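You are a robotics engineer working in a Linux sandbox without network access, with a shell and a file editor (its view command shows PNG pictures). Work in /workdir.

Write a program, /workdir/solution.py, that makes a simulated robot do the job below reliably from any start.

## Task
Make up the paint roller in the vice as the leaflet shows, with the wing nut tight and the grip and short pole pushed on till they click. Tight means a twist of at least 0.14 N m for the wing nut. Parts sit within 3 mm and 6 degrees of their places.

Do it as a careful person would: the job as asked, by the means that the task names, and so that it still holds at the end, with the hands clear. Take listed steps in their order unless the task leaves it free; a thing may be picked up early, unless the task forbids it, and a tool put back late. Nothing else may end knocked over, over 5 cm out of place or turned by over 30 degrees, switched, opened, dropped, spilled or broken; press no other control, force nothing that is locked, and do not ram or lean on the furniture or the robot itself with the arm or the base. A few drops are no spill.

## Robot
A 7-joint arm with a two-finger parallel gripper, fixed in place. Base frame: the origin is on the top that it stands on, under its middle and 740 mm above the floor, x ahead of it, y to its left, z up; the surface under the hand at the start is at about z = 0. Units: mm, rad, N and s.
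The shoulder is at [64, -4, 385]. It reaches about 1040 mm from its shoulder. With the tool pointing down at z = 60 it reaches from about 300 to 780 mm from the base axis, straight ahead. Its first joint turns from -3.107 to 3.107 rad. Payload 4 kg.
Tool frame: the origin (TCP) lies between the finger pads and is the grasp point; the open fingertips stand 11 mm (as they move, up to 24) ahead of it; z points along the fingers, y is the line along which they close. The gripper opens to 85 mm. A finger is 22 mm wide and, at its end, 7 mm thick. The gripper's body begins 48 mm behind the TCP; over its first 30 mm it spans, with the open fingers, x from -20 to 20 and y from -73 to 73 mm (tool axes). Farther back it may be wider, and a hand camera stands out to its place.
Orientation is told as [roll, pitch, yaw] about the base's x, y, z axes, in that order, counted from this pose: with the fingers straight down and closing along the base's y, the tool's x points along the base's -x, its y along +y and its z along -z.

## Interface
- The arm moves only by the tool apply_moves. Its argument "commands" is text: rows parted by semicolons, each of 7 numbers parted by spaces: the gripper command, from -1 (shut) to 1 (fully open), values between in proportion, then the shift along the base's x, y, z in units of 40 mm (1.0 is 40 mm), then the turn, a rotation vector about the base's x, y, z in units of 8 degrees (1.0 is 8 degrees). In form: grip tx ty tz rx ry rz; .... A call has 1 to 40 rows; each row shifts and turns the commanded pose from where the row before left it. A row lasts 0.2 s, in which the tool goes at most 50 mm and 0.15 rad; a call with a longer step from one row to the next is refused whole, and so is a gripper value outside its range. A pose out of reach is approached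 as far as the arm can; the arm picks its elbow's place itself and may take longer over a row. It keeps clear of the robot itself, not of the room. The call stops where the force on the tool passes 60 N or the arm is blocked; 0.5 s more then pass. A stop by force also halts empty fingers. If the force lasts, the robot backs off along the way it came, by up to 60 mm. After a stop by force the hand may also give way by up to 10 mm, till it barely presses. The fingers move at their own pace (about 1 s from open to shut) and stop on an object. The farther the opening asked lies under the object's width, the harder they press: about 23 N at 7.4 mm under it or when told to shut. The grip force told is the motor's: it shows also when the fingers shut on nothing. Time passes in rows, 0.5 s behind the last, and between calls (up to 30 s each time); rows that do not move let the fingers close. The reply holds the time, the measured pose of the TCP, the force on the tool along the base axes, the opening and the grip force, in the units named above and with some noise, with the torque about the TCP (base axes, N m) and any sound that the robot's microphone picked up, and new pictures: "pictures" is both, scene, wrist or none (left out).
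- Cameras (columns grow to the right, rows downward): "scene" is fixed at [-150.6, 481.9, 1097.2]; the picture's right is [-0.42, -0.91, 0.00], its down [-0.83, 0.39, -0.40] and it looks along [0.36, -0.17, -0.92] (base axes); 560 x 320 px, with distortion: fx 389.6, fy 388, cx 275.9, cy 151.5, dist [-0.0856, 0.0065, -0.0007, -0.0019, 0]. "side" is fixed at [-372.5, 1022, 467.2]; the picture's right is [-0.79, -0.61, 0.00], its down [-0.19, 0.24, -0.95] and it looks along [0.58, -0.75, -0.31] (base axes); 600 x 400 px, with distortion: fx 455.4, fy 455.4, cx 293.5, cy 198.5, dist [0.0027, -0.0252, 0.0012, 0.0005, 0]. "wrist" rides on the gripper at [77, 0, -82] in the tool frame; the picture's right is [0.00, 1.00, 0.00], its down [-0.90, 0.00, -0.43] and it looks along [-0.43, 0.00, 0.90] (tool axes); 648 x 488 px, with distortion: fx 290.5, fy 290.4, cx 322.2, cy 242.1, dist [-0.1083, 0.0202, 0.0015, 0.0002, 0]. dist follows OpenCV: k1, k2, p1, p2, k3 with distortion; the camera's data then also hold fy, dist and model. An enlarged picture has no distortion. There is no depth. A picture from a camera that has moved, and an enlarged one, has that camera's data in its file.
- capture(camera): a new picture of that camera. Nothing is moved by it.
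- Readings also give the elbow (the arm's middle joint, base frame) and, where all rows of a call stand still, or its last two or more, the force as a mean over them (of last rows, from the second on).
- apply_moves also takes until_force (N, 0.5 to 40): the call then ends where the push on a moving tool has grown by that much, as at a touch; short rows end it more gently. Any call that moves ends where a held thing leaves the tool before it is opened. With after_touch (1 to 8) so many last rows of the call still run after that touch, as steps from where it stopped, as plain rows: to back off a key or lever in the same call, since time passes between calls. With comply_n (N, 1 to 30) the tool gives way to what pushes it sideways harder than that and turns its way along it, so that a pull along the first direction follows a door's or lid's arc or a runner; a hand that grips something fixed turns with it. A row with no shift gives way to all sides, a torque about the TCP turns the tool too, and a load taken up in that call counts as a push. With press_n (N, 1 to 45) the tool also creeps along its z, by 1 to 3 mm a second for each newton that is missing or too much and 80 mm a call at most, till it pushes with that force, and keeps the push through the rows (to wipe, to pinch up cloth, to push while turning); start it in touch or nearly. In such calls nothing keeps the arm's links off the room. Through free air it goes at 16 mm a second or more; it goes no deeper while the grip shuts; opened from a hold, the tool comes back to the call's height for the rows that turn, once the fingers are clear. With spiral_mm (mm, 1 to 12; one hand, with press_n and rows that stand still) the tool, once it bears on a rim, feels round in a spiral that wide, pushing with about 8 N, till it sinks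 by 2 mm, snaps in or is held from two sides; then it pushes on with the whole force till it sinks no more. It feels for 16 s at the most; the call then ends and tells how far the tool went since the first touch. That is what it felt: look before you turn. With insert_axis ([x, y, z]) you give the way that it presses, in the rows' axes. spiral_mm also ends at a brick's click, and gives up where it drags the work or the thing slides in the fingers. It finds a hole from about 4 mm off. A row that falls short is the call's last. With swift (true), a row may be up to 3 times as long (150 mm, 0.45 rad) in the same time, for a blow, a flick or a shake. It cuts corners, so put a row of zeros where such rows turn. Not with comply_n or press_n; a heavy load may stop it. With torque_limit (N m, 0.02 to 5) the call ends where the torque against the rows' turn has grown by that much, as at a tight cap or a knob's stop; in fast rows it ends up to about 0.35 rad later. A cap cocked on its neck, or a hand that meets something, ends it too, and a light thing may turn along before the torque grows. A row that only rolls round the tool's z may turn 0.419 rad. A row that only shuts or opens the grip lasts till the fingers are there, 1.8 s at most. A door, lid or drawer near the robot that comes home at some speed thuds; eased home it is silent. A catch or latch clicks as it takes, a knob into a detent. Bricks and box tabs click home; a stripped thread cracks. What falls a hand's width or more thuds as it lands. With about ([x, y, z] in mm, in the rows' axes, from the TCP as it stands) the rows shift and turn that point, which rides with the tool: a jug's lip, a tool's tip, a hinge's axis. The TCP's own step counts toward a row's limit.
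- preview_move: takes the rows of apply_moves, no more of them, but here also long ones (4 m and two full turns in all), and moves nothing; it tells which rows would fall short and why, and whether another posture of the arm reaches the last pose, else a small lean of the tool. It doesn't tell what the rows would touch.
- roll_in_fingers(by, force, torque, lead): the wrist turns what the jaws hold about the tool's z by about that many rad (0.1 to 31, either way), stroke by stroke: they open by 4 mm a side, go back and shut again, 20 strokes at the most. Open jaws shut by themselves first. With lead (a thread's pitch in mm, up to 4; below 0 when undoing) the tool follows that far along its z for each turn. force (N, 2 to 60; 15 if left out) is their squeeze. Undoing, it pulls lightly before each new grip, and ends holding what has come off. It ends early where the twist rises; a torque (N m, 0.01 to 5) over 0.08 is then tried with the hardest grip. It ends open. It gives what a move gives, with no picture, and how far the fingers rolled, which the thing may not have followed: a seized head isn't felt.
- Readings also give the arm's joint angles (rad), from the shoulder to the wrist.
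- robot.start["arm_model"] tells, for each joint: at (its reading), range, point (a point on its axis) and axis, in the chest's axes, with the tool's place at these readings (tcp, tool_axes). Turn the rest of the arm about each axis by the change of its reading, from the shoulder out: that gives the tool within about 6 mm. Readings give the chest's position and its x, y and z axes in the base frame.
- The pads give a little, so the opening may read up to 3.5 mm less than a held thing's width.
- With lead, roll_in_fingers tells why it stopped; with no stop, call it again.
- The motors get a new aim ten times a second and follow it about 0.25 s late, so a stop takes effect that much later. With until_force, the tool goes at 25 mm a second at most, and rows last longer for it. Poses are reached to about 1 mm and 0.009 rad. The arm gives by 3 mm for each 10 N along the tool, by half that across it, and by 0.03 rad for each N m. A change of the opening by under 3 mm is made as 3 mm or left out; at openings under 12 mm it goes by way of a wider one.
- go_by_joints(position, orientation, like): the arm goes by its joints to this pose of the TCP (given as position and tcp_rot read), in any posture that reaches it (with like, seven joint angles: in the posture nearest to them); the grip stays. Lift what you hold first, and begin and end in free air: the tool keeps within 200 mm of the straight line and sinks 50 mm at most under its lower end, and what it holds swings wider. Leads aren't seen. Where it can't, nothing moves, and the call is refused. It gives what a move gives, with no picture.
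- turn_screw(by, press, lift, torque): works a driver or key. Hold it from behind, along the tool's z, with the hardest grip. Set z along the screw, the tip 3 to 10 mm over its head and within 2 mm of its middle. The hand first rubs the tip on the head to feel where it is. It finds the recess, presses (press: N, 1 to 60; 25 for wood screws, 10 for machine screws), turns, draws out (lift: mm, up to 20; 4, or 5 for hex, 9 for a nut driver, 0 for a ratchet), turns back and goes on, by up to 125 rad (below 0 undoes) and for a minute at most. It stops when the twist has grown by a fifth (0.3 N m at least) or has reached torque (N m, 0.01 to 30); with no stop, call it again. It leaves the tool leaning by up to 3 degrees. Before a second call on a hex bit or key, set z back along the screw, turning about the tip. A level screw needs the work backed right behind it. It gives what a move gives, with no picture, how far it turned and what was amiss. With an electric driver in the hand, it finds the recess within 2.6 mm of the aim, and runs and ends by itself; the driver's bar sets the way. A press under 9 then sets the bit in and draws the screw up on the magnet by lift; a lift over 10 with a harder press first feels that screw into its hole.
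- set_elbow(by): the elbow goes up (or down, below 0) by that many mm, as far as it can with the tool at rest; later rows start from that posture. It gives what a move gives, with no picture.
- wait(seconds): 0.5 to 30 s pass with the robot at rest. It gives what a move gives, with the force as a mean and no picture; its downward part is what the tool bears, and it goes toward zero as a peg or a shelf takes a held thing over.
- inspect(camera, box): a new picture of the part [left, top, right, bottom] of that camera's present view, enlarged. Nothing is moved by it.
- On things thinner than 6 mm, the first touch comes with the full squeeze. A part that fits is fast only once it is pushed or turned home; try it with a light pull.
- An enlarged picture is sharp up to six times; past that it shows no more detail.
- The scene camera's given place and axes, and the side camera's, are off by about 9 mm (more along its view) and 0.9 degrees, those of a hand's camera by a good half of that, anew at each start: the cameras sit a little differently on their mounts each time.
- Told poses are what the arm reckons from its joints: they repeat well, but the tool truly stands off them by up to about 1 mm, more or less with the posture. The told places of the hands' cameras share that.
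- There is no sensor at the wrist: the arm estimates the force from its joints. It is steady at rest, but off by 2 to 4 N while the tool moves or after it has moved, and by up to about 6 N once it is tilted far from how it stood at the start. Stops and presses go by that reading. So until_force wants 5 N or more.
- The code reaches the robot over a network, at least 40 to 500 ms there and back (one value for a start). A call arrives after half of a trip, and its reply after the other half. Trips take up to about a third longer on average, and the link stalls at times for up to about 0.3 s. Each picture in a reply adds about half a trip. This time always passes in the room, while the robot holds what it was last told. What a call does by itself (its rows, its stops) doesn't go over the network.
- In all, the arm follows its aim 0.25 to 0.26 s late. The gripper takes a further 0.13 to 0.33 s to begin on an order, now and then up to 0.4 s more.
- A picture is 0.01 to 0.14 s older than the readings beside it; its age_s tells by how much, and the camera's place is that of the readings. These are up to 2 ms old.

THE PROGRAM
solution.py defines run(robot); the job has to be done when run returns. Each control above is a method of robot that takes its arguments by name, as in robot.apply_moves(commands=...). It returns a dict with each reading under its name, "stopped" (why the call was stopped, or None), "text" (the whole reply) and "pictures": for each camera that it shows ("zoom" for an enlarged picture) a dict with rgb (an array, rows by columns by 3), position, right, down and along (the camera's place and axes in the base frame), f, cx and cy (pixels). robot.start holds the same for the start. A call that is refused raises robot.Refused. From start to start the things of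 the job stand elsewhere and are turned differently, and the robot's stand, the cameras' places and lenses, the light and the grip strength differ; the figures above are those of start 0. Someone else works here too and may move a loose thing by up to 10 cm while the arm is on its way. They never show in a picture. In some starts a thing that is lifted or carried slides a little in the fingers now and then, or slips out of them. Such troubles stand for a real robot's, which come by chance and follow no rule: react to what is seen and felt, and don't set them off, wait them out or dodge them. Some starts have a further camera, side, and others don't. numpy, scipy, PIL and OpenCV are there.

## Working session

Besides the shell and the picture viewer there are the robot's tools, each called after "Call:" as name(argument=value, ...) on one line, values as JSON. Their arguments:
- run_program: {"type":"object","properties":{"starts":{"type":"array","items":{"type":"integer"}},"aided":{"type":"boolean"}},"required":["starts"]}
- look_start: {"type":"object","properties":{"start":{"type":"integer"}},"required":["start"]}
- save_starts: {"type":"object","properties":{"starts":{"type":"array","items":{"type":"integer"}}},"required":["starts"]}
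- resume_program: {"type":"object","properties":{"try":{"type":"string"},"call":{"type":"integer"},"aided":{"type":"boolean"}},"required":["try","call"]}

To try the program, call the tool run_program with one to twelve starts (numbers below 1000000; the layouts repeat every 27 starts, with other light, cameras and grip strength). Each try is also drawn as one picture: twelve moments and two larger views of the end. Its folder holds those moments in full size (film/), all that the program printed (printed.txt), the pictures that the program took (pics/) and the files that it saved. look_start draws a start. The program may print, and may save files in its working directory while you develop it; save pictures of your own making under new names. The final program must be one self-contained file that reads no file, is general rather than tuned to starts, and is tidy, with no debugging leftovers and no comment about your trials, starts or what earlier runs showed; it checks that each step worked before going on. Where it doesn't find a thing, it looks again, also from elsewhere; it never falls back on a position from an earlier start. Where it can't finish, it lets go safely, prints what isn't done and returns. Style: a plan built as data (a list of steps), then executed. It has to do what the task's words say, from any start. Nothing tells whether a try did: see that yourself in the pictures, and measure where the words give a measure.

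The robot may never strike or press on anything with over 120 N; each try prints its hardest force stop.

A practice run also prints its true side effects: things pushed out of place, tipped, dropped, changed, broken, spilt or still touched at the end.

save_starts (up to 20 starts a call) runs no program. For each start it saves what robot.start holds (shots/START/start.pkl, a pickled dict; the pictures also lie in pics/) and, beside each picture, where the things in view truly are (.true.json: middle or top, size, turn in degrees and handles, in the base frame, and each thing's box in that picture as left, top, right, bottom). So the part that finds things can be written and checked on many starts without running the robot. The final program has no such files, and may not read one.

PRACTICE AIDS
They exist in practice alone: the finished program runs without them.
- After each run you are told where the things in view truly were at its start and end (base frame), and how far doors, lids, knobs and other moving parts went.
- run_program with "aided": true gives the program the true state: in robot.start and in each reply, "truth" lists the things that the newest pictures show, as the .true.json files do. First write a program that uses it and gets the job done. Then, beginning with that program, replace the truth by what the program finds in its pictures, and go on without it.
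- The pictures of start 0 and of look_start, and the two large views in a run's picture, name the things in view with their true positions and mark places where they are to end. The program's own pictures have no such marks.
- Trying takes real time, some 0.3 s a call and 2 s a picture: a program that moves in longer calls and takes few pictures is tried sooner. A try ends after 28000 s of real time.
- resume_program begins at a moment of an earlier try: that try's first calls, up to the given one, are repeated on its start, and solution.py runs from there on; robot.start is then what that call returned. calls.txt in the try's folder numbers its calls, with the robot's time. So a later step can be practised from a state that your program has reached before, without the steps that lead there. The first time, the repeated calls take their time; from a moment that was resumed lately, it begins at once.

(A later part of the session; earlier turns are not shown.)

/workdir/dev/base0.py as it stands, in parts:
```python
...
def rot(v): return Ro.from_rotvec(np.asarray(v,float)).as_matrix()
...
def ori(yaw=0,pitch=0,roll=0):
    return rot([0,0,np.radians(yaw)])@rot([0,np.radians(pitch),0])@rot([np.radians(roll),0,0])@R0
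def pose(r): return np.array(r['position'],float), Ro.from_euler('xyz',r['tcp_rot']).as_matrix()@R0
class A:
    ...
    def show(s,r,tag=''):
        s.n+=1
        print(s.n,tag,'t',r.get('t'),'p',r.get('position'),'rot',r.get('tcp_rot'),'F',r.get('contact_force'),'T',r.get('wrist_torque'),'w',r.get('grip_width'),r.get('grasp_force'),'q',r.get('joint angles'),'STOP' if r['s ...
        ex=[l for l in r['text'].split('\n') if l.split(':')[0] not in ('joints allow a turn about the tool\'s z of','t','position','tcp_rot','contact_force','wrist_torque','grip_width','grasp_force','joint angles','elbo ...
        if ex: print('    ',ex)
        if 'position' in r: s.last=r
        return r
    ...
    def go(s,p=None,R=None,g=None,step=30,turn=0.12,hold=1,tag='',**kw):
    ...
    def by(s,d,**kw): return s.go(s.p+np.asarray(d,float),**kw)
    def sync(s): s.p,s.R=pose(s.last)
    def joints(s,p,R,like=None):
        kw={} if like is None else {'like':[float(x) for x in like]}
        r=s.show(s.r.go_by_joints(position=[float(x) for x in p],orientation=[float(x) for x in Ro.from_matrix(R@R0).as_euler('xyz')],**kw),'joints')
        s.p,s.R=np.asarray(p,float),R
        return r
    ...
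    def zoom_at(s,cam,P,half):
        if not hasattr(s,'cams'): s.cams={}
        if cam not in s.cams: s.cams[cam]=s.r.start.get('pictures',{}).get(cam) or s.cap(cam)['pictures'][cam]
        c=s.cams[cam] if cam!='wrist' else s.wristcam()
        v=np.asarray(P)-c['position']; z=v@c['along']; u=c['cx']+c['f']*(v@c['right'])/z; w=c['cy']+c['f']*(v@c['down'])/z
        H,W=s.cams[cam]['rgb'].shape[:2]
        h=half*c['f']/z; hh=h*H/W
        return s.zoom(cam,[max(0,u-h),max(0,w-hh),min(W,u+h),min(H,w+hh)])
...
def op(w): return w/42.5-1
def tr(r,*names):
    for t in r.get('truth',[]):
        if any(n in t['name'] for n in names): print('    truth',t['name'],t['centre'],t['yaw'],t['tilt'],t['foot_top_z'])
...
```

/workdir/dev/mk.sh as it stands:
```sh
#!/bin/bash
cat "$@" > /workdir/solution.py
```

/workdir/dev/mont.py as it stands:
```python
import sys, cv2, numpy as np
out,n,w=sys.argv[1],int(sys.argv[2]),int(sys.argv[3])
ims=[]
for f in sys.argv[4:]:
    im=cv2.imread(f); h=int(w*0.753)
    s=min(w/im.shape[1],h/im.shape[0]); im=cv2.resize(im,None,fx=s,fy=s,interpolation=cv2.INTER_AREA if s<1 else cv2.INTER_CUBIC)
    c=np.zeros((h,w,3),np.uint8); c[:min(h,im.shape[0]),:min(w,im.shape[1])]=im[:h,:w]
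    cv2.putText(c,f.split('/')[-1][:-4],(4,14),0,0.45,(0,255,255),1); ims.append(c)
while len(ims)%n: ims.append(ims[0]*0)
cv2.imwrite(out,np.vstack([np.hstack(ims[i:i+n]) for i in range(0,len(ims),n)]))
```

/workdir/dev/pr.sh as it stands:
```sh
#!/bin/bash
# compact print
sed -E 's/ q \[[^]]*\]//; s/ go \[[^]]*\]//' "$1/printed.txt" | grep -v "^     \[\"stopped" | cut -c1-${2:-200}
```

Call:
resume_program(try="runs/009_start0", call=86, aided=true)

```text
start 0: the program ran to its end; ended at 445 s after 17 calls; force stops 0; side effects: none; picture: runs/010_start0/film.png
truly, at the start (base frame, mm): spacer bush middle [139.0, 374.0, 5.0], turned 126.0 degrees; roller hub middle [117.0, 487.0, 14.0], turned 20.0 degrees; fleece sleeve middle [263.0, 502.0, 75.0], turned 23.0 degrees; roller hub middle [146.0, 638.0, 14.0], turned 127.0 degrees; wing nut middle [358.0, 379.0, 7.0], turned -168.0 degrees; roller grip middle [151.0, 258.0, 30.0], turned -177.0 degrees; short click pole middle [356.0, 105.0, 30.0], turned -180.0 degrees; leaflet middle [503.0, 301.0, 133.0], turned -89.0 degrees
truly, at the end (base frame, mm): roller hub middle [260.0, 451.0, 79.0], turned -3.0 degrees; fleece sleeve middle [260.0, 451.0, 148.0], turned -53.0 degrees; roller hub middle [260.0, 450.0, 217.0], turned 131.0 degrees; wing nut middle [260.0, 450.0, 249.0], turned -101.0 degrees; roller grip middle [151.0, 258.0, 30.0], turned -177.0 degrees; short click pole middle [356.0, 105.0, 30.0], turned -180.0 degrees; leaflet middle [503.0, 301.0, 133.0], turned -89.0 degrees; candle bulb middle [292.0, 767.0, 32.0], turned 90.0 degrees; candle bulb middle [348.0, 767.0, 32.0], turned 90.0 degrees; candle bulb middle [292.0, 823.0, 32.0], turned 90.0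 degrees; candle tube middle [155.0, 810.0, 21.0], turned 90.0 degrees; candle bulb middle [348.0, 823.0, 32.0], turned 90.0 degrees
ext', 't', 'position', 'tcp_rot', 'contact_force', 'mean force', 'wrist_torque', 'grip_width', 'grasp_force', 'joint angles', 'elbow', 'chest position', 'chest axes', 'fingers rolled', 'strokes', 'truth', 'pictures'])
    truth roller hub [260.0, 451.0, 79.0] -3.0 0 [65.0, 93.0]
    truth roller hub [260.0, 450.0, 217.0] 131.0 180 [203.0, 231.0]
    truth wing nut [260.0, 450.0, 249.0] -22.0 0 [238.0, 260.0]
6 roll t 319.7 p [259.8, 449.6, 264.3] rot [-0.01, -0.004, -1.416] F [-1.2, -0.2, -0.7] T [-0.03, -0.18, -0.1] w 21.3 0.0 q [0.935, 0.6, -0.339, 1.545, -2.93, -1.04, -2.742]  
     ['mean force: [-1.15, -0.2, -0.7]', 'fingers rolled: 13.963', 'strokes: 5']
dict_keys(['stopped', 'text', 't', 'position', 'tcp_rot', 'contact_force', 'mean force', 'wrist_torque', 'grip_width', 'grasp_force', 'joint angles', 'elbow', 'chest position', 'chest axes', 'fingers rolled', 'strokes', 'truth', 'pictures'])
    truth roller hub [260.0, 451.0, 79.0] -3.0 0 [65.0, 93.0]
    truth roller hub [260.0, 450.0, 217.0] 131.0 180 [203.0, 231.0]
    truth wing nut [260.0, 450.0, 249.0] -102.0 0 [238.0, 260.0]
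10 roll t 381.5 p [259.7, 449.1, 262.7] rot [-0.01, 0.009, -1.408] F [-2.0, -1.1, -1.9] T [0.2, -0.32, -0.17] w 21.3 0.1 q [0.923, 0.597, -0.349, 1.559, -2.93, -1.023, -2.735]  
     ['mean force: [-2.07, -1.19, -1.93]', 'fingers rolled: 12.566', 'strokes: 5']
dict_keys(['stopped', 'text', 't', 'position', 'tcp_rot', 'contact_force', 'mean force', 'wrist_torque', 'grip_width', 'grasp_force', 'joint angles', 'elbow', 'chest position', 'chest axes', 'fingers rolled', 'strokes', 'truth', 'pictures'])
    truth roller hub [260.0, 451.0, 79.0] -3.0 0 [65.0, 93.0]
    truth roller hub [260.0, 450.0, 217.0] 131.0 180 [203.0, 231.0]
    truth wing nut [260.0, 450.0, 249.0] -102.0 0 [238.0, 260.0]
14 roll t 443.5 p [259.8, 449.8, 261.4] rot [-0.01, 0.019, -1.405] F [-1.9, 0.1, -2.7] T [-0.02, -0.38, -0.2] w 21.3 0.0 q [0.915, 0.595, -0.356, 1.571, -2.93, -1.004, -2.731]  
     ['mean force: [-1.89, 0.1, -2.69]', 'fingers rolled: 12.566', 'strokes: 5']
dict_keys(['stopped', 'text', 't', 'position', 'tcp_rot', 'contact_force', 'mean force', 'wrist_torque', 'grip_width', 'grasp_force', 'joint angles', 'elbow', 'chest position', 'chest axes', 'fingers rolled', 'strokes', 'truth', 'pictures'])
    truth roller hub [260.0, 451.0, 79.0] -3.0 0 [65.0, 93.0]
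    truth roller hub [260.0, 450.0, 217.0] 131.0 180 [203.0, 231.0]
    truth wing nut [260.0, 450.0, 249.0] -101.0 0 [238.0, 260.0]
```

```bash
cd /workdir; dev/pr.sh runs/010_start0 | head -3; python3 dev/mont.py pics/m.png 4 400 runs/009_start0/pics/*zoom.png $(ls runs/010_start0/pics/*zoom.png | head -4)
```

```text
1 roll t 256.3 p [259.1, 450.0, 265.8] rot [-0.004, -0.005, -0.019] F [-2.4, -0.8, -1.0] T [0.18, -0.43, -0.17] w 22.4 0.1  
     ['mean force: [-2.39, -0.7, -1.07]', 'fingers rolled: 6.301', 'strokes: 3']
dict_keys(['stopped', 'text', 't', 'position', 'tcp_rot', 'contact_force', 'mean force', 'wrist_torque', 'grip_width', 'grasp_force', 'joint angles', 'elbow', 'chest position', 'chest axes', 'fingers 
```

View /workdir/pics/m.png

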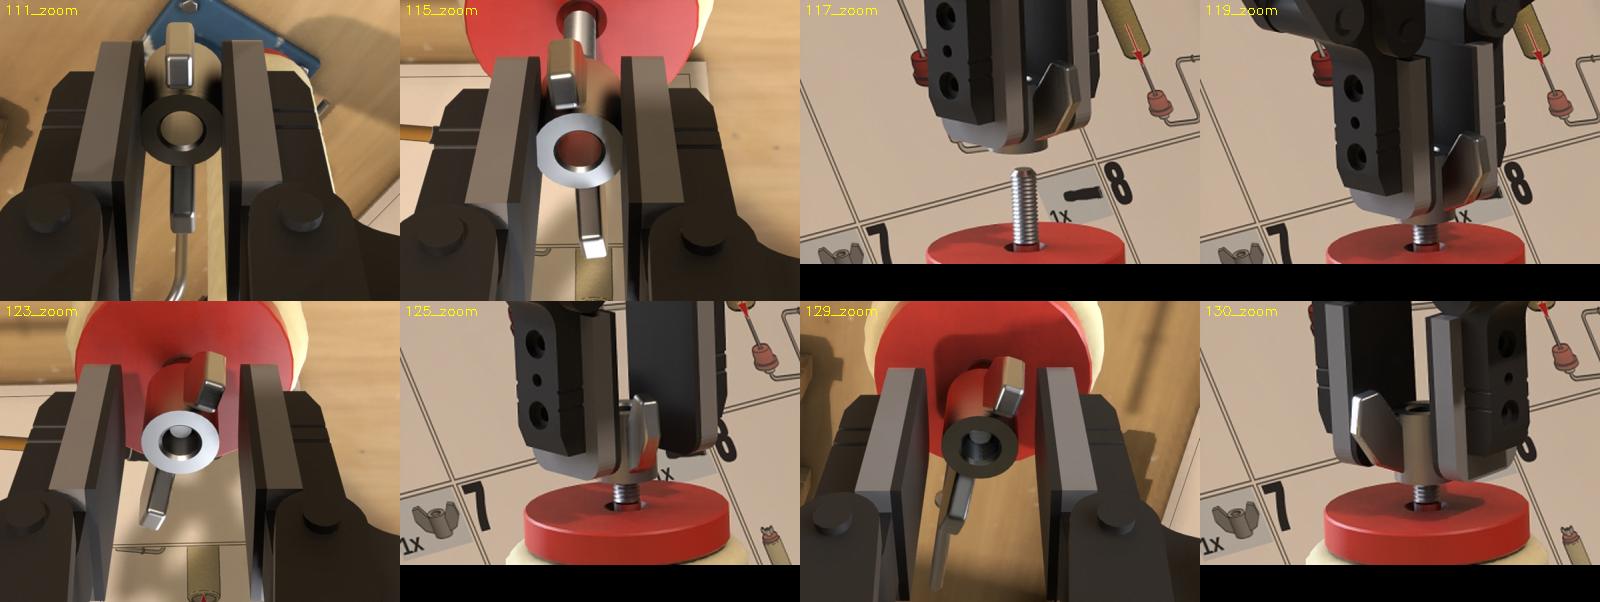

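```bash
cd /workdir/dev; cat > e6.py <<'EOF'
def run(robot):
    a=A(robot); AX=np.array([260,450.5,0.]); a.g=-1; a.R=ori(0)@np.eye(3)
    a.p,a.R=pose(a.last)
    def turn(ang,dz=0,n=10,**kw):
        row='%.3f 0 0 %.4f 0 0 %.4f'%(a.g,-dz/n/40,-np.degrees(ang)/n/8)
        r=a.show(robot.apply_moves(commands='; '.join([row]*n+['%.3f 0 0 0 0 0 0'%a.g]*2),**kw),'turn')
        a.p=a.p-[0,0,dz]; a.R=rot([0,0,-ang])@a.R
        if r['stopped']: a.sync()
        return r
    for i in range(18):
        a.go(g=op(48),hold=0); turn(-np.pi); a.go(g=-1,hold=0)
        r=turn(np.pi,0,torque_limit=0.2,pictures='wrist'); tr(r,'nut')
        if r['stopped']: break
    a.zoom_at('wrist',AX+[0,0,245],35); a.zoom_at('side',AX+[0,0,245],45)
EOF
./mk.sh base0.py e6.py
```

```text
(no output)
```

Call:
resume_program(try="runs/009_start0", call=86, aided=true)

```text
start 0: the program ran to its end; ended at 393 s after 55 calls; force stops 0; side effects: rl nut is still touched; picture: runs/011_start0/film.png
truly, at the start (base frame, mm): spacer bush middle [139.0, 374.0, 5.0], turned 126.0 degrees; roller hub middle [117.0, 487.0, 14.0], turned 20.0 degrees; fleece sleeve middle [263.0, 502.0, 75.0], turned 23.0 degrees; roller hub middle [146.0, 638.0, 14.0], turned 127.0 degrees; wing nut middle [358.0, 379.0, 7.0], turned -168.0 degrees; roller grip middle [151.0, 258.0, 30.0], turned -177.0 degrees; short click pole middle [356.0, 105.0, 30.0], turned -180.0 degrees; leaflet middle [503.0, 301.0, 133.0], turned -89.0 degrees
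truly, at the end (base frame, mm): roller hub middle [260.0, 451.0, 79.0], turned -3.0 degrees; fleece sleeve middle [260.0, 451.0, 148.0], turned -53.0 degrees; roller hub middle [260.0, 450.0, 217.0], turned 131.0 degrees; wing nut middle [260.0, 450.0, 243.0], turned 1.0 degrees; roller grip middle [151.0, 258.0, 30.0], turned -177.0 degrees; short click pole middle [356.0, 105.0, 30.0], turned -180.0 degrees; leaflet middle [503.0, 301.0, 133.0], turned -89.0 degrees; candle bulb middle [292.0, 767.0, 32.0], turned 90.0 degrees; candle bulb middle [348.0, 767.0, 32.0], turned 90.0 degrees; candle bulb middle [292.0, 823.0, 32.0], turned 90.0 degrees; candle tube middle [155.0, 810.0, 21.0], turned 90.0 degrees; candle bulb middle [348.0, 823.0, 32.0], turned 90.0 degrees
 1.133, -1.555, 1.529, -2.016, -1.573, 1.126]  
     ['mean force: [-0.52, -0.96, -1.3]']
44 turn t 368.7 p [259.4, 449.7, 265.9] rot [0.0, 0.0, -0.002] F [-5.0, -2.9, -2.2] T [0.11, -0.15, -0.09] w 13.3 22.4 q [0.688, 0.705, -0.796, 1.543, -2.601, -1.124, -1.604]  
     ['mean force: [-5.05, -2.91, -2.17]']
    truth wing nut [260.0, 450.0, 244.0] -159.0 0 [233.0, 255.0]
45  go [261.1 449.6 266.4] t 370.5 p [260.8, 449.7, 266.2] rot [0.002, 0.0, -0.002] F [-1.3, -0.9, 0.1] T [0.12, -0.17, -0.16] w 48.3 0.1 q [0.682, 0.705, -0.798, 1.543, -2.601, -1.124, -1.6]  
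     ['mean force: [-2.33, -1.7, -0.9]']
46 turn t 374.7 p [260.4, 450.0, 265.9] rot [0.002, -0.005, -3.138] F [-1.3, -1.9, -1.4] T [0.26, -0.15, -0.14] w 48.3 0.0 q [0.489, 1.126, -1.545, 1.529, -2.021, -1.564, 1.134]  
     ['mean force: [-1.4, -1.66, -1.53]']
47  go [261.1 449.6 266.4] t 376.6 p [260.4, 449.9, 266.1] rot [0.002, -0.005, -3.14] F [-1.2, -2.8, -1.3] T [0.27, -0.14, -0.12] w 13.3 23.3 q [0.489, 1.126, -1.545, 1.529, -2.021, -1.564, 1.133]  
     ['mean force: [-1.25, -2.27, -1.38]']
48 turn t 380.7 p [259.1, 449.7, 265.3] rot [0.002, 0.005, -0.002] F [-4.6, -3.2, 0.2] T [0.27, -0.12, -0.06] w 13.3 22.9 q [0.691, 0.7, -0.78, 1.543, -2.62, -1.117, -1.588]  
     ['mean force: [-4.27, -2.82, 0.18]']
    truth wing nut [260.0, 450.0, 243.0] 21.0 0 [232.0, 254.0]
49  go [261.1 449.6 266.4] t 382.5 p [261.1, 449.9, 266.4] rot [0.0, -0.002, -0.002] F [-2.7, -1.1, -2.3] T [0.22, -0.4, -0.21] w 48.3 0.1 q [0.695, 0.698, -0.777, 1.539, -2.615, -1.122, -1.59]  
     ['mean force: [-3.15, -1.73, -1.98]']
50 turn t 386.6 p [260.9, 450.1, 266.2] rot [0.003, 0.002, -3.14] F [-2.0, -2.2, -1.8] T [0.35, -0.32, -0.14] w 48.3 0.0 q [0.494, 1.159, -1.592, 1.531, -1.981, -1.609, 1.108]  
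     ['mean force: [-1.78, -2.12, -1.34]']
51  go [261.1 449.6 266.4] t 389.0 p [260.8, 450.3, 266.4] rot [0.002, 0.003, -3.138] F [-2.0, -1.2, -1.6] T [0.3, -0.35, -0.08] w 13.3 22.6 q [0.494, 1.159, -1.592, 1.531, -1.979, -1.609, 1.108]  
     ['mean force: [-2.01, -1.64, -1.75]']
52 turn t 390.6 p [259.9, 449.9, 266.3] rot [0.0, -0.004, 2.756] F [-3.2, -1.4, -2.9] T [0.26, -0.22, 0.2] w 13.6 22.5 q [0.492, 1.051, -1.443, 1.534, -2.1, -1.477, 0.791] STOP stopped in row 3: the torque grew by the amount asked; the commanded pose is now the measured one
     ['stopped in row 3: the torque grew by the amount asked; the commanded pose is now the measured one']
    truth wing nut [260.0, 450.0, 243.0] 1.0 0 [232.0, 254.0]
```

```bash
cd /workdir; dev/pr.sh runs/011_start0 | grep -B2 truth | grep -v -e mean -e '^--' | paste - - | cut -c1-190; python3 dev/mont.py pics/m.png 2 500 runs/011_start0/pics/*zoom.png
```

```text
4 turn t 235.8 p [258.6, 449.8, 265.7] rot [-0.002, 0.005, -0.005] F [-4.4, -2.6, 0.9] T [0.04, -0.02, -0.21] w 14.0 22.6  	    truth wing nut [260.0, 450.0, 249.0] -177.0 0 [238.0, 260.0]
8 turn t 248.3 p [258.8, 449.6, 265.8] rot [0.0, 0.004, -0.004] F [-5.0, -2.1, -0.8] T [0.2, -0.19, -0.22] w 14.0 22.2  	    truth wing nut [260.0, 450.0, 248.0] 3.0 0 [237.0, 259.0]
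12 turn t 261.2 p [260.1, 449.7, 266.2] rot [0.0, 0.003, 0.003] F [-4.5, -1.1, -2.4] T [0.22, -0.33, -0.23] w 13.3 23.1  	    truth wing nut [260.0, 450.0, 248.0] -159.0 0 [237.0, 259.0]
16 turn t 273.8 p [258.2, 449.9, 265.7] rot [0.0, 0.002, 0.0] F [-2.7, -2.5, -1.0] T [0.24, 0.11, -0.12] w 13.3 22.6  	    truth wing nut [260.0, 450.0, 247.0] 20.0 0 [236.0, 258.0]
20 turn t 287.7 p [258.7, 449.5, 265.4] rot [0.0, 0.009, 0.0] F [-5.7, -1.0, -2.6] T [0.13, -0.35, -0.15] w 13.3 22.8  	    truth wing nut [260.0, 450.0, 247.0] -160.0 0 [236.0, 258.0]
24 turn t 301.1 p [258.8, 449.8, 265.4] rot [-0.002, 0.005, 0.0] F [-5.0, -4.6, -0.3] T [0.48, -0.04, -0.22] w 13.3 23.0  	    truth wing nut [260.0, 450.0, 246.0] 20.0 0 [235.0, 257.0]
28 turn t 315.4 p [258.2, 449.6, 265.4] rot [0.0, 0.009, -0.001] F [-3.8, -2.3, -2.5] T [0.09, -0.13, -0.15] w 13.3 22.6  	    truth wing nut [260.0, 450.0, 246.0] -160.0 0 [235.0, 257.0]
32 turn t 330.1 p [258.8, 449.9, 265.8] rot [-0.004, 0.002, 0.0] F [-5.4, -0.7, -0.8] T [-0.12, -0.09, -0.09] w 13.3 22.5  	    truth wing nut [260.0, 450.0, 245.0] 21.0 0 [234.0, 256.0]
36 turn t 343.7 p [259.1, 449.6, 266.0] rot [-0.006, 0.003, 0.002] F [-2.9, -1.9, -1.1] T [0.24, 0.1, -0.19] w 13.3 23.0  	    truth wing nut [260.0, 450.0, 245.0] -159.0 0 [234.0, 256.0]
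40 turn t 355.9 p [258.3, 449.9, 266.1] rot [0.0, 0.004, -0.002] F [-5.3, -3.5, -2.2] T [0.37, -0.11, -0.2] w 13.3 22.9  	    truth wing nut [260.0, 450.0, 244.0] 20.0 0 [233.0, 255.0]
44 turn t 368.7 p [259.4, 449.7, 265.9] rot [0.0, 0.0, -0.002] F [-5.0, -2.9, -2.2] T [0.11, -0.15, -0.09] w 13.3 22.4  	    truth wing nut [260.0, 450.0, 244.0] -159.0 0 [233.0, 255.0]
48 turn t 380.7 p [259.1, 449.7, 265.3] rot [0.002, 0.005, -0.002] F [-4.6, -3.2, 0.2] T [0.27, -0.12, -0.06] w 13.3 22.9  	    truth wing nut [260.0, 450.0, 243.0] 21.0 0 [232.0, 254.0]
52 turn t 390.6 p [259.9, 449.9, 266.3] rot [0.0, -0.004, 2.756] F [-3.2, -1.4, -2.9] T [0.26, -0.22, 0.2] w 13.6 22.5 STOP stopped in row 3: the torque grew by the amount asked; the command
    truth wing nut [260.0, 450.0, 243.0] 1.0 0 [232.0, 254.0]	
```

View /workdir/pics/m.png

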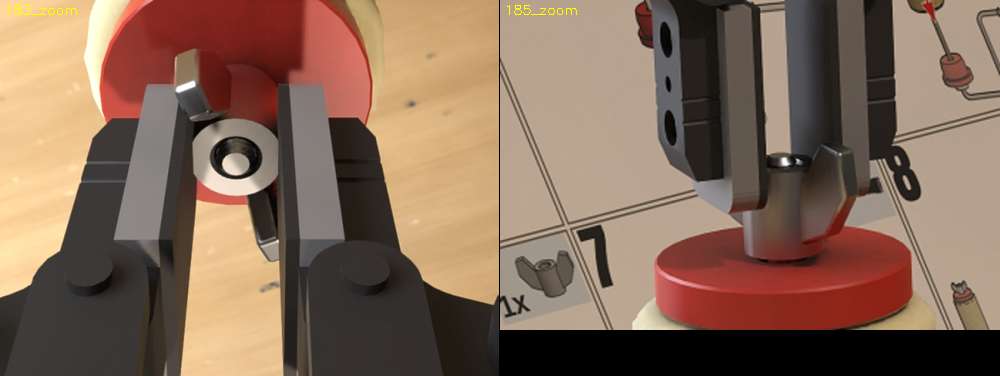

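```bash
cd /workdir/dev; cat > e7.py <<'EOF'
def run(robot):
    a=A(robot); AX=np.array([260,450.5,0.]); a.g=-1
    def turn(ang,n=1,**kw):
        row='%.3f 0 0 0 0 0 %.4f'%(a.g,-np.degrees(ang)/n/8)
        r=robot.apply_moves(commands='; '.join([row]*n+['%.3f 0 0 0 0 0 0'%a.g]*2),**kw)
        t=[t for t in r['truth'] if t['name']=='wing nut']
        print(r['tcp_rot'][2],r['wrist_torque'],r['grip_width'],r['stopped'],t and (t[0]['yaw'],t[0]['centre']),r.get('heard'))
        return r
    for i in range(26): turn(0.07,pictures='wrist')
EOF
./mk.sh base0.py e7.py
```

```text
(no output)
```

Call:
resume_program(try="runs/011_start0", call=137, aided=true)

```text
start 0: the program ran to its end; ended at 433 s after 26 calls; force stops 0; side effects: rl nut is still touched; picture: runs/012_start0/film.png
truly, at the start (base frame, mm): spacer bush middle [139.0, 374.0, 5.0], turned 126.0 degrees; roller hub middle [117.0, 487.0, 14.0], turned 20.0 degrees; fleece sleeve middle [263.0, 502.0, 75.0], turned 23.0 degrees; roller hub middle [146.0, 638.0, 14.0], turned 127.0 degrees; wing nut middle [358.0, 379.0, 7.0], turned -168.0 degrees; roller grip middle [151.0, 258.0, 30.0], turned -177.0 degrees; short click pole middle [356.0, 105.0, 30.0], turned -180.0 degrees; leaflet middle [503.0, 301.0, 133.0], turned -89.0 degrees
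truly, at the end (base frame, mm): roller hub middle [260.0, 451.0, 79.0], turned -3.0 degrees; fleece sleeve middle [260.0, 451.0, 148.0], turned -53.0 degrees; roller hub middle [260.0, 450.0, 217.0], turned 131.0 degrees; wing nut middle [260.0, 450.0, 243.0], turned 1.0 degrees; roller grip middle [151.0, 258.0, 30.0], turned -177.0 degrees; short click pole middle [356.0, 105.0, 30.0], turned -180.0 degrees; leaflet middle [503.0, 301.0, 133.0], turned -89.0 degrees; candle bulb middle [292.0, 767.0, 32.0], turned 90.0 degrees; candle bulb middle [348.0, 767.0, 32.0], turned 90.0 degrees
3.079 [0.28, -0.44, -0.05] 13.3 None (17.0, [260.0, 450.0, 243.0]) None
3.007 [0.41, -0.4, -0.01] 13.3 None (13.0, [260.0, 450.0, 243.0]) None
2.937 [0.44, -0.3, 0.1] 13.3 None (9.0, [260.0, 450.0, 243.0]) None
2.873 [0.34, -0.23, 0.05] 13.3 None (6.0, [260.0, 450.0, 243.0]) None
2.801 [0.28, -0.15, 0.09] 13.3 None (2.0, [260.0, 450.0, 243.0]) None
2.742 [0.23, -0.18, 0.43] 14.0 None (1.0, [260.0, 450.0, 243.0]) None
2.681 [0.09, -0.31, 0.77] 15.7 None (1.0, [260.0, 450.0, 243.0]) None
2.615 [0.1, -0.47, 0.77] 17.5 None (1.0, [260.0, 450.0, 243.0]) None
2.547 [0.06, -0.19, 0.87] 19.6 None (1.0, [260.0, 450.0, 243.0]) None
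2.479 [0.14, -0.23, 1.01] 22.0 None (1.0, [260.0, 450.0, 243.0]) None
2.414 [0.16, -0.47, 1.24] 24.5 None (0.0, [260.0, 450.0, 243.0]) None
2.353 [0.33, -0.12, 1.41] 26.9 None (0.0, [260.0, 450.0, 243.0]) None
2.238 [-0.1, -0.43, 0.42] 23.4 None (1.0, [260.0, 450.0, 243.0]) None
2.166 [-0.22, -0.59, 0.34] 23.4 None (1.0, [260.0, 450.0, 243.0]) None
2.093 [-0.18, -0.59, 0.25] 24.1 None (1.0, [260.0, 450.0, 243.0]) None
2.021 [-0.2, -0.22, 0.21] 23.4 None (1.0, [260.0, 450.0, 243.0]) None
1.958 [-0.1, -0.47, 0.19] 23.1 None (1.0, [260.0, 450.0, 243.0]) None
1.882 [-0.05, -0.35, 0.2] 24.1 None (1.0, [260.0, 450.0, 243.0]) None
1.812 [-0.08, -0.12, 0.17] 24.5 None (1.0, [260.0, 450.0, 243.0]) None
1.743 [-0.02, -0.16, 0.18] 24.5 None (1.0, [260.0, 450.0, 243.0]) None
1.674 [-0.46, -0.2, 0.22] 24.5 None (1.0, [260.0, 450.0, 243.0]) None
1.609 [-0.65, -0.08, 0.32] 24.1 None (1.0, [260.0, 450.0, 243.0]) None
1.543 [-0.31, 0.16, 0.19] 11.9 None (2.0, [260.0, 450.0, 243.0]) None
1.473 [-0.28, 0.07, 0.21] 11.5 None (1.0, [260.0, 450.0, 243.0]) None
1.41 [-0.48, 0.28, 0.14] 11.2 None (1.0, [260.0, 450.0, 243.0]) None
1.33 [-0.52, -0.04, -0.09] 8.8 None (1.0, [260.0, 450.0, 243.0]) None
```

```bash
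cd /workdir/dev; cat > e8.py <<'EOF'
def run(robot):
    a=A(robot); AX=np.array([260,450.5,0.]); a.g=-1
    a.go(g=op(48),hold=0); a.by([0,0,70])
    R=ori(-90); a.joints([170,258,330],R,like=[1,0.5,0,1.8,0,0.9,1])
    a.go([151,258,80],g=op(50)); a.go([151,258,35],step=10); r=a.go(g=-1,hold=0); r=a.go([151,258,153],pictures='wrist'); tr(r,'grip')
    a.go([260,215,153]); r=a.go([260,226,153],step=5,hold=2,pictures='wrist'); tr(r,'grip'); a.zoom_at('wrist',[260,295,148],50); a.zoom_at('side',[260,295,148],100)
    for y in (236,246,256,266,272,275,278,281,284,287,290):
        r=a.go([260,y,153],step=3,hold=3,pictures='wrist'); tr(r,'grip')
        if 'click' in r['text'] or r['stopped']: break
    a.zoom_at('wrist',[260,335,148],50); a.zoom_at('side',[260,295,148],100)
    a.by([0,-4,0],hold=2); a.by([0,-3,0],hold=2);r=a.by([0,-3,0],hold=2,pictures='wrist'); tr(r,'grip')
EOF
./mk.sh base0.py e8.py
```

```text
(no output)
```

Call:
resume_program(try="runs/011_start0", call=138, aided=true)

```text
start 0: the program ran to its end; ended at 448 s after 28 calls; force stops 0; side effects: rl grip is still touched; picture: runs/013_start0/film.png
truly, at the start (base frame, mm): spacer bush middle [139.0, 374.0, 5.0], turned 126.0 degrees; roller hub middle [117.0, 487.0, 14.0], turned 20.0 degrees; fleece sleeve middle [263.0, 502.0, 75.0], turned 23.0 degrees; roller hub middle [146.0, 638.0, 14.0], turned 127.0 degrees; wing nut middle [358.0, 379.0, 7.0], turned -168.0 degrees; roller grip middle [151.0, 258.0, 30.0], turned -177.0 degrees; short click pole middle [356.0, 105.0, 30.0], turned -180.0 degrees; leaflet middle [503.0, 301.0, 133.0], turned -89.0 degrees
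truly, at the end (base frame, mm): roller hub middle [260.0, 451.0, 79.0], turned -3.0 degrees; fleece sleeve middle [260.0, 451.0, 148.0], turned -53.0 degrees; roller hub middle [260.0, 450.0, 217.0], turned 131.0 degrees; wing nut middle [260.0, 450.0, 243.0], turned 2.0 degrees; roller grip middle [260.0, 279.0, 148.0], turned 180.0 degrees; short click pole middle [356.0, 105.0, 30.0], turned -180.0 degrees; leaflet middle [503.0, 301.0, 133.0], turned -89.0 degrees
09] w 28.3 23.3 q [0.977, 0.525, 0.054, 2.194, -0.07, 0.426, 0.703]  
     ['mean force: [-2.81, -1.77, -2.03]']
    truth roller grip [260.0, 274.0, 148.0] -175.0 90 [131.0, 165.0]
19  go [260. 278. 153.] t 433.9 p [259.9, 277.4, 152.8] rot [-0.002, 0.0, -1.571] F [-3.5, -0.3, -1.8] T [0.04, -0.48, -0.1] w 28.3 22.7 q [0.981, 0.527, 0.054, 2.187, -0.07, 0.431, 0.7]  
     ['mean force: [-3.26, -0.5, -1.91]']
    truth roller grip [260.0, 277.0, 148.0] -175.0 90 [132.0, 165.0]
20  go [260. 281. 153.] t 435.7 p [259.8, 278.6, 152.6] rot [-0.003, -0.003, -1.573] F [-1.8, -5.0, -2.0] T [0.09, -0.27, -0.1] w 28.3 22.7 q [0.986, 0.531, 0.056, 2.182, -0.07, 0.438, 0.693]  
     ['mean force: [-2.09, -5.01, -1.75]']
    truth roller grip [260.0, 278.0, 148.0] -171.0 90 [131.0, 165.0]
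21  go [260. 284. 153.] t 437.6 p [259.6, 278.7, 152.4] rot [-0.006, -0.007, -1.574] F [-1.8, -10.8, -1.3] T [0.27, -0.34, -0.12] w 28.3 23.4 q [0.988, 0.532, 0.056, 2.178, -0.07, 0.443, 0.691]  
     ['mean force: [-1.8, -10.74, -1.23]']
    truth roller grip [260.0, 278.0, 148.0] -168.0 89 [131.0, 166.0]
22  go [260. 287. 153.] t 439.5 p [259.1, 278.8, 152.6] rot [-0.007, -0.011, -1.579] F [-1.5, -16.0, 0.4] T [0.28, -0.37, -0.16] w 28.3 22.9 q [0.99, 0.532, 0.058, 2.175, -0.07, 0.449, 0.686]  
     ['mean force: [-1.37, -14.72, 0.0]']
    truth roller grip [259.0, 278.0, 148.0] -165.0 89 [131.0, 166.0]
23  go [260. 290. 153.] t 441.3 p [259.6, 280.0, 152.1] rot [-0.009, -0.01, -1.576] F [0.1, -19.7, 2.7] T [0.46, -0.34, -0.08] w 28.3 22.9 q [0.99, 0.536, 0.058, 2.169, -0.068, 0.452, 0.688]  
     ['mean force: [0.37, -18.93, 1.46]', 'heard: snap']
    truth roller grip [260.0, 279.0, 148.0] -180.0 90 [131.0, 165.0]
26  go [260. 286. 153.] t 444.2 p [259.6, 280.0, 152.1] rot [-0.009, -0.01, -1.575] F [-0.6, -10.5, -0.6] T [0.07, -0.13, -0.08] w 28.3 22.5 q [0.99, 0.536, 0.058, 2.169, -0.066, 0.452, 0.686]  
     ['mean force: [-0.33, -12.07, 0.78]']
27  go [260. 283. 153.] t 445.7 p [259.6, 280.0, 152.1] rot [-0.007, -0.01, -1.575] F [-1.4, -7.4, -0.8] T [0.27, -0.22, -0.13] w 28.3 22.9 q [0.99, 0.534, 0.058, 2.171, -0.066, 0.45, 0.686]  
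     ['mean force: [-1.35, -6.98, -1.67]']
28  go [260. 280. 153.] t 447.1 p [259.6, 280.0, 152.1] rot [-0.005, -0.007, -1.574] F [-1.0, -1.6, -4.0] T [0.16, -0.18, -0.14] w 28.3 22.8 q [0.99, 0.532, 0.056, 2.176, -0.066, 0.442, 0.688]  
     ['mean force: [-1.14, -1.93, -3.54]']
    truth roller grip [260.0, 279.0, 148.0] 180.0 90 [131.0, 165.0]
```

```bash
cd /workdir/dev; tail -1 ../runs/013_start0/calls.txt; cat > e9.py <<'EOF'
def run(robot):
    a=A(robot); a.g=-1
    a.go(g=op(55),hold=0); a.by([0,0,70])
    R=ori(-90); a.go([356,105,230],R)
    a.go([356,105,80],g=op(50)); a.go([356,105,35],step=10); r=a.go(g=-1,hold=0); r=a.go([356,105,153],pictures='both'); tr(r,'pole')
    R=rot([0,np.radians(15),0])@R; o=-R[:,2]*5
    a.go(np.array([356,15,148])+o,R)
    a.go(np.array([260,15,148])+o); r=a.go(np.array([260,28,148])+o,step=5,hold=2,pictures='both'); tr(r,'pole'); a.zoom_at('side',[260,200,148],100)
    for y in (38,46,54,60,64,67,70,73,76,79,82,85,88):
        r=a.go(np.array([260,y,148])+o,step=3,hold=3,pictures='wrist'); tr(r,'pole')
        if 'heard' in r['text'] or r['stopped']: break
    a.zoom_at('side',[260,200,148],100)
    a.sync(); a.go(np.array(a.last['position']),hold=2)
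    a.by([0,-10,0],hold=2); a.go(g=op(55),hold=0); r=a.by([0,0,100],pictures='both'); tr(r,'pole','grip'); a.zoom_at('side',[260,250,148],300)
EOF
./mk.sh base0.py e9.py
```

```text
166 447.1 s apply_moves
```

Call:
resume_program(try="runs/013_start0", call=166, aided=true)

```text
start 0: the program ran to its end; ended at 494 s after 26 calls; force stops 0; side effects: none; picture: runs/014_start0/film.png
truly, at the start (base frame, mm): spacer bush middle [139.0, 374.0, 5.0], turned 126.0 degrees; roller hub middle [117.0, 487.0, 14.0], turned 20.0 degrees; fleece sleeve middle [263.0, 502.0, 75.0], turned 23.0 degrees; roller hub middle [146.0, 638.0, 14.0], turned 127.0 degrees; wing nut middle [358.0, 379.0, 7.0], turned -168.0 degrees; roller grip middle [151.0, 258.0, 30.0], turned -177.0 degrees; short click pole middle [356.0, 105.0, 30.0], turned -180.0 degrees; leaflet middle [503.0, 301.0, 133.0], turned -89.0 degrees
truly, at the end (base frame, mm): spacer bush middle [260.0, 451.0, 60.0], turned 144.0 degrees; roller hub middle [260.0, 451.0, 79.0], turned -3.0 degrees; fleece sleeve middle [260.0, 451.0, 148.0], turned -53.0 degrees; roller hub middle [260.0, 450.0, 217.0], turned 131.0 degrees; wing nut middle [260.0, 450.0, 243.0], turned 2.0 degrees; roller grip middle [260.0, 276.0, 147.0], turned 162.0 degrees; short click pole middle [257.0, 64.0, 127.0], turned 130.0 degrees; leaflet middle [503.0, 301.0, 133.0], turned -89.0 degrees
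 q [0.25, 0.494, 0.063, 2.372, -0.162, 0.534, 1.538]  
     ['mean force: [-2.21, -2.22, -4.85]']
    truth short click pole [260.0, 60.0, 148.0] 180.0 90 [129.0, 167.0]
17  go [261.29  64.   152.83] t 480.1 p [261.1, 64.0, 153.1] rot [-0.257, 0.007, -1.566] F [-1.3, -1.8, -3.3] T [0.28, -0.21, -0.32] w 24.1 22.0 q [0.26, 0.494, 0.059, 2.37, -0.168, 0.534, 1.525]  
     ['mean force: [-1.26, -1.88, -3.38]']
    truth short click pole [260.0, 64.0, 148.0] 180.0 90 [129.0, 167.0]
18  go [261.29  67.   152.83] t 482.0 p [261.2, 67.2, 153.4] rot [-0.256, 0.005, -1.565] F [-1.5, -2.1, -4.0] T [0.29, -0.18, -0.3] w 24.1 22.7 q [0.271, 0.494, 0.058, 2.367, -0.169, 0.538, 1.517]  
     ['mean force: [-1.48, -1.78, -3.42]']
    truth short click pole [260.0, 68.0, 148.0] -180.0 90 [129.0, 168.0]
19  go [261.29  70.   152.83] t 483.9 p [261.2, 70.2, 153.0] rot [-0.256, 0.007, -1.566] F [0.1, -2.2, -3.1] T [0.33, -0.01, -0.32] w 24.1 22.7 q [0.278, 0.497, 0.054, 2.365, -0.173, 0.536, 1.51]  
     ['mean force: [0.1, -2.1, -3.17]']
    truth short click pole [260.0, 71.0, 148.0] 180.0 90 [128.0, 167.0]
20  go [261.29  73.   152.83] t 485.7 p [260.8, 71.7, 153.4] rot [-0.257, 0.003, -1.569] F [0.0, -4.4, -4.2] T [0.14, -0.07, -0.31] w 24.1 22.5 q [0.286, 0.496, 0.056, 2.363, -0.173, 0.539, 1.499]  
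     ['mean force: [0.23, -4.79, -3.95]', 'heard: snap']
    truth short click pole [260.0, 72.0, 148.0] -180.0 90 [129.0, 167.0]
22  go [260.8  71.7 153.4] t 488.0 p [260.8, 71.7, 153.4] rot [-0.257, 0.003, -1.569] F [-0.1, -4.4, -4.0] T [0.15, -0.08, -0.3] w 24.1 22.5 q [0.286, 0.496, 0.056, 2.363, -0.173, 0.539, 1.499]  
     ['mean force: [0.11, -4.48, -4.03]']
23  go [260.8  61.7 153.4] t 489.5 p [260.7, 63.2, 153.8] rot [-0.257, 0.005, -1.566] F [-2.6, 0.0, -4.5] T [0.0, -0.28, -0.22] w 24.1 22.7 q [0.26, 0.492, 0.058, 2.37, -0.162, 0.536, 1.522]  
     ['mean force: [-2.6, 0.68, -4.34]', 'heard: pop, pop']
24  go [260.8  61.7 153.4] t 491.3 p [260.7, 63.2, 153.3] rot [-0.257, 0.005, -1.566] F [-2.1, -0.5, -3.0] T [0.06, -0.22, -0.18] w 54.9 0.1 q [0.258, 0.494, 0.058, 2.372, -0.162, 0.534, 1.524]  
     ['mean force: [-2.11, -0.43, -3.45]']
25  go [260.8  61.7 253.4] t 493.2 p [260.7, 63.1, 253.4] rot [-0.257, 0.005, -1.566] F [-1.3, 0.1, -3.3] T [0.0, -0.13, -0.18] w 54.9 0.0 q [0.279, 0.208, 0.077, 2.251, -0.087, 0.935, 1.435]  
    truth roller grip [260.0, 276.0, 147.0] 162.0 92 [127.0, 166.0]
    truth short click pole [257.0, 64.0, 127.0] 130.0 97 [90.0, 163.0]
```

```bash
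cd /workdir/dev; ./pr.sh ../runs/014_start0 | grep -v mean | sed -n 6,22p;  grep -n . ../runs/014_start0/calls.txt | tail -8; cat > e10.py <<'EOF'
def run(robot):
    a=A(robot); a.g=-1
    for i in range(8):
        r=a.by([0,2,0],hold=3,pictures='wrist'); tr(r,'pole','grip')
    a.zoom_at('side',[260,215,148],60);a.zoom_at('side',[260,340,148],60)
    for i in range(16):
        r=a.by([0,-2,0],hold=3,pictures='wrist'); tr(r,'pole')
        if 'pop' in r['text']: break
EOF
./mk.sh base0.py e10.py
```

```text
6  t 459.5 p [355.6, 104.8, 35.5] rot [0.002, 0.005, -1.567] F [-2.6, 0.0, 1.8] T [-0.16, -0.26, -0.15] w 24.1 22.6  
7  t 461.4 p [355.8, 104.9, 153.5] rot [0.005, 0.009, -1.566] F [-1.9, -0.5, -3.5] T [0.11, -0.32, -0.2] w 24.1 22.7  
    truth short click pole [356.0, 105.0, 148.0] 178.0 90 [131.0, 165.0]
8  t 463.7 p [357.1, 14.4, 153.2] rot [-0.257, 0.007, -1.566] F [-2.6, 0.5, -3.6] T [-0.09, -0.35, -0.24] w 24.1 22.6  
9  t 465.7 p [261.1, 14.5, 153.7] rot [-0.257, 0.007, -1.566] F [-1.5, -1.6, -3.0] T [0.28, -0.22, -0.22] w 24.1 22.5  
10  t 467.6 p [261.0, 27.9, 153.6] rot [-0.257, 0.007, -1.566] F [-1.3, -2.0, -3.6] T [0.22, -0.23, -0.23] w 24.1 23.2  
    truth short click pole [260.0, 28.0, 148.0] 180.0 90 [129.0, 168.0]
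13  t 471.4 p [260.4, 37.6, 153.3] rot [-0.257, 0.007, -1.566] F [-1.3, -1.7, -3.3] T [0.32, -0.2, -0.26] w 24.1 22.9  
    truth short click pole [260.0, 38.0, 148.0] 180.0 90 [129.0, 167.0]
14  t 473.7 p [260.7, 45.8, 153.1] rot [-0.257, 0.007, -1.567] F [-0.4, -3.2, -5.0] T [0.52, -0.04, -0.27] w 24.1 23.2  
    truth short click pole [260.0, 46.0, 148.0] 180.0 90 [129.0, 167.0]
15  t 475.9 p [261.0, 53.7, 153.6] rot [-0.257, 0.007, -1.566] F [-1.9, -2.0, -4.2] T [0.33, -0.34, -0.26] w 24.1 22.7  
    truth short click pole [260.0, 54.0, 148.0] 180.0 90 [129.0, 167.0]
16  t 478.0 p [261.0, 59.8, 153.2] rot [-0.257, 0.007, -1.566] F [-2.4, -2.2, -4.5] T [0.32, -0.33, -0.32] w 24.1 23.4  
    truth short click pole [260.0, 60.0, 148.0] 180.0 90 [129.0, 167.0]
17  t 480.1 p [261.1, 64.0, 153.1] rot [-0.257, 0.007, -1.566] F [-1.3, -1.8, -3.3] T [0.28, -0.21, -0.32] w 24.1 22.0  
    truth short click pole [260.0, 64.0, 148.0] 180.0 90 [129.0, 167.0]
185:185 483.9 s apply_moves
186:186 485.7 s apply_moves
187:187 486.3 s inspect
188:188 488.0 s apply_moves
189:189 489.5 s apply_moves
190:190 491.3 s apply_moves
191:191 493.2 s apply_moves
192:192 494.0 s inspect
```

Call:
resume_program(try="runs/014_start0", call=186, aided=true)

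```text
start 0: the program ran to its end; ended at 521 s after 21 calls; force stops 0; side effects: rl pole is still touched; picture: runs/015_start0/film.png
truly, at the start (base frame, mm): spacer bush middle [139.0, 374.0, 5.0], turned 126.0 degrees; roller hub middle [117.0, 487.0, 14.0], turned 20.0 degrees; fleece sleeve middle [263.0, 502.0, 75.0], turned 23.0 degrees; roller hub middle [146.0, 638.0, 14.0], turned 127.0 degrees; wing nut middle [358.0, 379.0, 7.0], turned -168.0 degrees; roller grip middle [151.0, 258.0, 30.0], turned -177.0 degrees; short click pole middle [356.0, 105.0, 30.0], turned -180.0 degrees; leaflet middle [503.0, 301.0, 133.0], turned -89.0 degrees
truly, at the end (base frame, mm): roller hub middle [260.0, 451.0, 79.0], turned -3.0 degrees; fleece sleeve middle [260.0, 451.0, 148.0], turned -53.0 degrees; roller hub middle [260.0, 450.0, 217.0], turned 131.0 degrees; wing nut middle [260.0, 450.0, 243.0], turned 2.0 degrees; roller grip middle [260.0, 277.0, 147.0], turned 178.0 degrees; short click pole middle [260.0, 65.0, 148.0], turned -179.0 degrees; leaflet middle [503.0, 301.0, 133.0], turned -89.0 degrees
  81.6 153.5] t 507.9 p [260.6, 77.2, 153.3] rot [-0.258, -0.005, -1.571] F [-1.0, -20.4, -3.8] T [0.17, -0.47, -0.4] w 24.1 22.9 q [0.312, 0.499, 0.054, 2.358, -0.169, 0.545, 1.464]  
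     ['mean force: [-1.03, -20.4, -4.06]']
    truth short click pole [260.0, 72.0, 148.0] 180.0 90 [129.0, 167.0]
15  go [261.2  79.6 153.5] t 509.8 p [260.7, 77.2, 153.4] rot [-0.258, -0.005, -1.571] F [-1.8, -13.6, -4.5] T [0.13, -0.45, -0.41] w 24.1 23.5 q [0.311, 0.499, 0.054, 2.356, -0.168, 0.545, 1.466]  
     ['mean force: [-1.7, -13.67, -4.73]']
    truth short click pole [260.0, 72.0, 148.0] 180.0 90 [129.0, 167.0]
16  go [261.2  77.6 153.5] t 511.7 p [260.7, 77.2, 153.5] rot [-0.258, -0.005, -1.571] F [-1.3, -8.3, -5.0] T [0.08, -0.41, -0.43] w 24.1 22.5 q [0.311, 0.499, 0.054, 2.358, -0.169, 0.543, 1.466]  
     ['mean force: [-1.32, -8.28, -5.06]']
    truth short click pole [260.0, 72.0, 148.0] 180.0 90 [129.0, 167.0]
17  go [261.2  75.6 153.5] t 513.5 p [260.9, 77.1, 153.3] rot [-0.257, -0.002, -1.569] F [-3.6, -1.3, -4.5] T [0.1, -0.64, -0.45] w 24.1 23.0 q [0.305, 0.499, 0.051, 2.358, -0.169, 0.541, 1.471]  
     ['mean force: [-3.64, -1.63, -4.47]']
    truth short click pole [260.0, 72.0, 148.0] 180.0 90 [129.0, 167.0]
18  go [261.2  73.6 153.5] t 515.4 p [261.2, 77.2, 153.3] rot [-0.256, 0.0, -1.567] F [-3.8, 5.5, -5.4] T [0.13, -0.6, -0.47] w 24.1 23.3 q [0.302, 0.497, 0.049, 2.358, -0.169, 0.541, 1.475]  
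     ['mean force: [-3.81, 5.49, -5.41]']
    truth short click pole [260.0, 72.0, 148.0] -180.0 90 [129.0, 167.0]
19  go [261.2  71.6 153.5] t 517.3 p [261.2, 77.1, 153.4] rot [-0.255, 0.003, -1.565] F [-3.7, 11.3, -5.3] T [0.04, -0.58, -0.49] w 24.1 22.6 q [0.297, 0.497, 0.045, 2.36, -0.171, 0.539, 1.48]  
     ['mean force: [-4.08, 11.15, -5.08]']
    truth short click pole [260.0, 72.0, 148.0] -180.0 90 [129.0, 167.0]
20  go [261.2  69.6 153.5] t 519.2 p [261.4, 77.1, 153.0] rot [-0.255, 0.007, -1.564] F [-5.0, 15.1, -4.9] T [0.12, -0.64, -0.44] w 24.1 23.2 q [0.291, 0.497, 0.044, 2.36, -0.173, 0.536, 1.485]  
     ['mean force: [-5.07, 15.12, -4.91]']
    truth short click pole [260.0, 72.0, 148.0] -180.0 90 [129.0, 167.0]
21  go [261.2  67.6 153.5] t 521.0 p [261.2, 69.3, 153.7] rot [-0.257, 0.005, -1.565] F [-1.6, -0.8, -4.8] T [0.15, -0.2, -0.39] w 24.1 22.6 q [0.272, 0.496, 0.049, 2.365, -0.164, 0.538, 1.503]  
     ['mean force: [-1.52, -0.81, -4.7]', 'heard: pop, pop']
    truth short click pole [260.0, 65.0, 148.0] -179.0 90 [129.0, 168.0]
```

```bash
cd /workdir; dev/pr.sh runs/015_start0 | grep -v -e mean -e grip | head -18;  python3 dev/mont.py pics/m.png 3 500 runs/013_start0/pics/*zoom.png runs/015_start0/pics/*zoom.png
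```

```text
1  t 487.6 p [261.0, 71.6, 153.3] rot [-0.256, 0.004, -1.569] F [0.0, -11.9, -4.0] T [0.21, -0.13, -0.38] w 24.1 23.0  
    truth short click pole [260.0, 72.0, 148.0] -180.0 90 [129.0, 167.0]
2  t 489.5 p [260.8, 71.7, 153.4] rot [-0.256, 0.004, -1.571] F [0.2, -18.5, -3.8] T [0.28, -0.12, -0.28] w 24.1 22.9  
    truth short click pole [260.0, 72.0, 148.0] 180.0 90 [129.0, 167.0]
3  t 491.3 p [260.7, 71.9, 153.1] rot [-0.257, -0.002, -1.571] F [0.2, -24.5, -3.2] T [0.2, -0.25, -0.3] w 24.1 22.6  
    truth short click pole [260.0, 72.0, 148.0] 180.0 90 [129.0, 167.0]
4  t 493.2 p [260.4, 72.6, 153.0] rot [-0.258, -0.003, -1.571] F [0.5, -25.7, -5.8] T [0.11, -0.13, -0.29] w 24.1 22.6  
    truth short click pole [260.0, 72.0, 148.0] 180.0 90 [129.0, 167.0]
5  t 495.1 p [260.3, 75.0, 153.3] rot [-0.258, -0.003, -1.571] F [0.2, -26.1, -4.2] T [0.25, -0.28, -0.34] w 24.1 22.3  
    truth short click pole [259.0, 72.0, 148.0] 180.0 90 [129.0, 167.0]
6  t 496.9 p [260.5, 76.9, 153.3] rot [-0.258, -0.005, -1.571] F [0.3, -25.6, -4.2] T [0.17, -0.33, -0.28] w 24.1 22.6  
    truth short click pole [259.0, 72.0, 148.0] 180.0 90 [129.0, 167.0]
7  t 498.8 p [260.4, 77.1, 153.5] rot [-0.258, -0.005, -1.573] F [1.5, -30.9, -4.8] T [0.17, -0.32, -0.3] w 24.1 23.0  
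    truth short click pole [259.0, 72.0, 148.0] 180.0 90 [129.0, 167.0]
8  t 500.7 p [260.5, 77.2, 153.2] rot [-0.258, -0.005, -1.573] F [0.6, -36.9, -2.8] T [0.31, -0.38, -0.27] w 24.1 22.9  
    truth short click pole [259.0, 72.0, 148.0] 180.0 90 [129.0, 167.0]
12  t 504.2 p [260.4, 77.2, 153.4] rot [-0.258, -0.005, -1.573] F [0.5, -34.5, -4.4] T [0.24, -0.43, -0.36] w 24.1 23.3  
    truth short click pole [259.0, 72.0, 148.0] 180.0 90 [129.0, 167.0]
```

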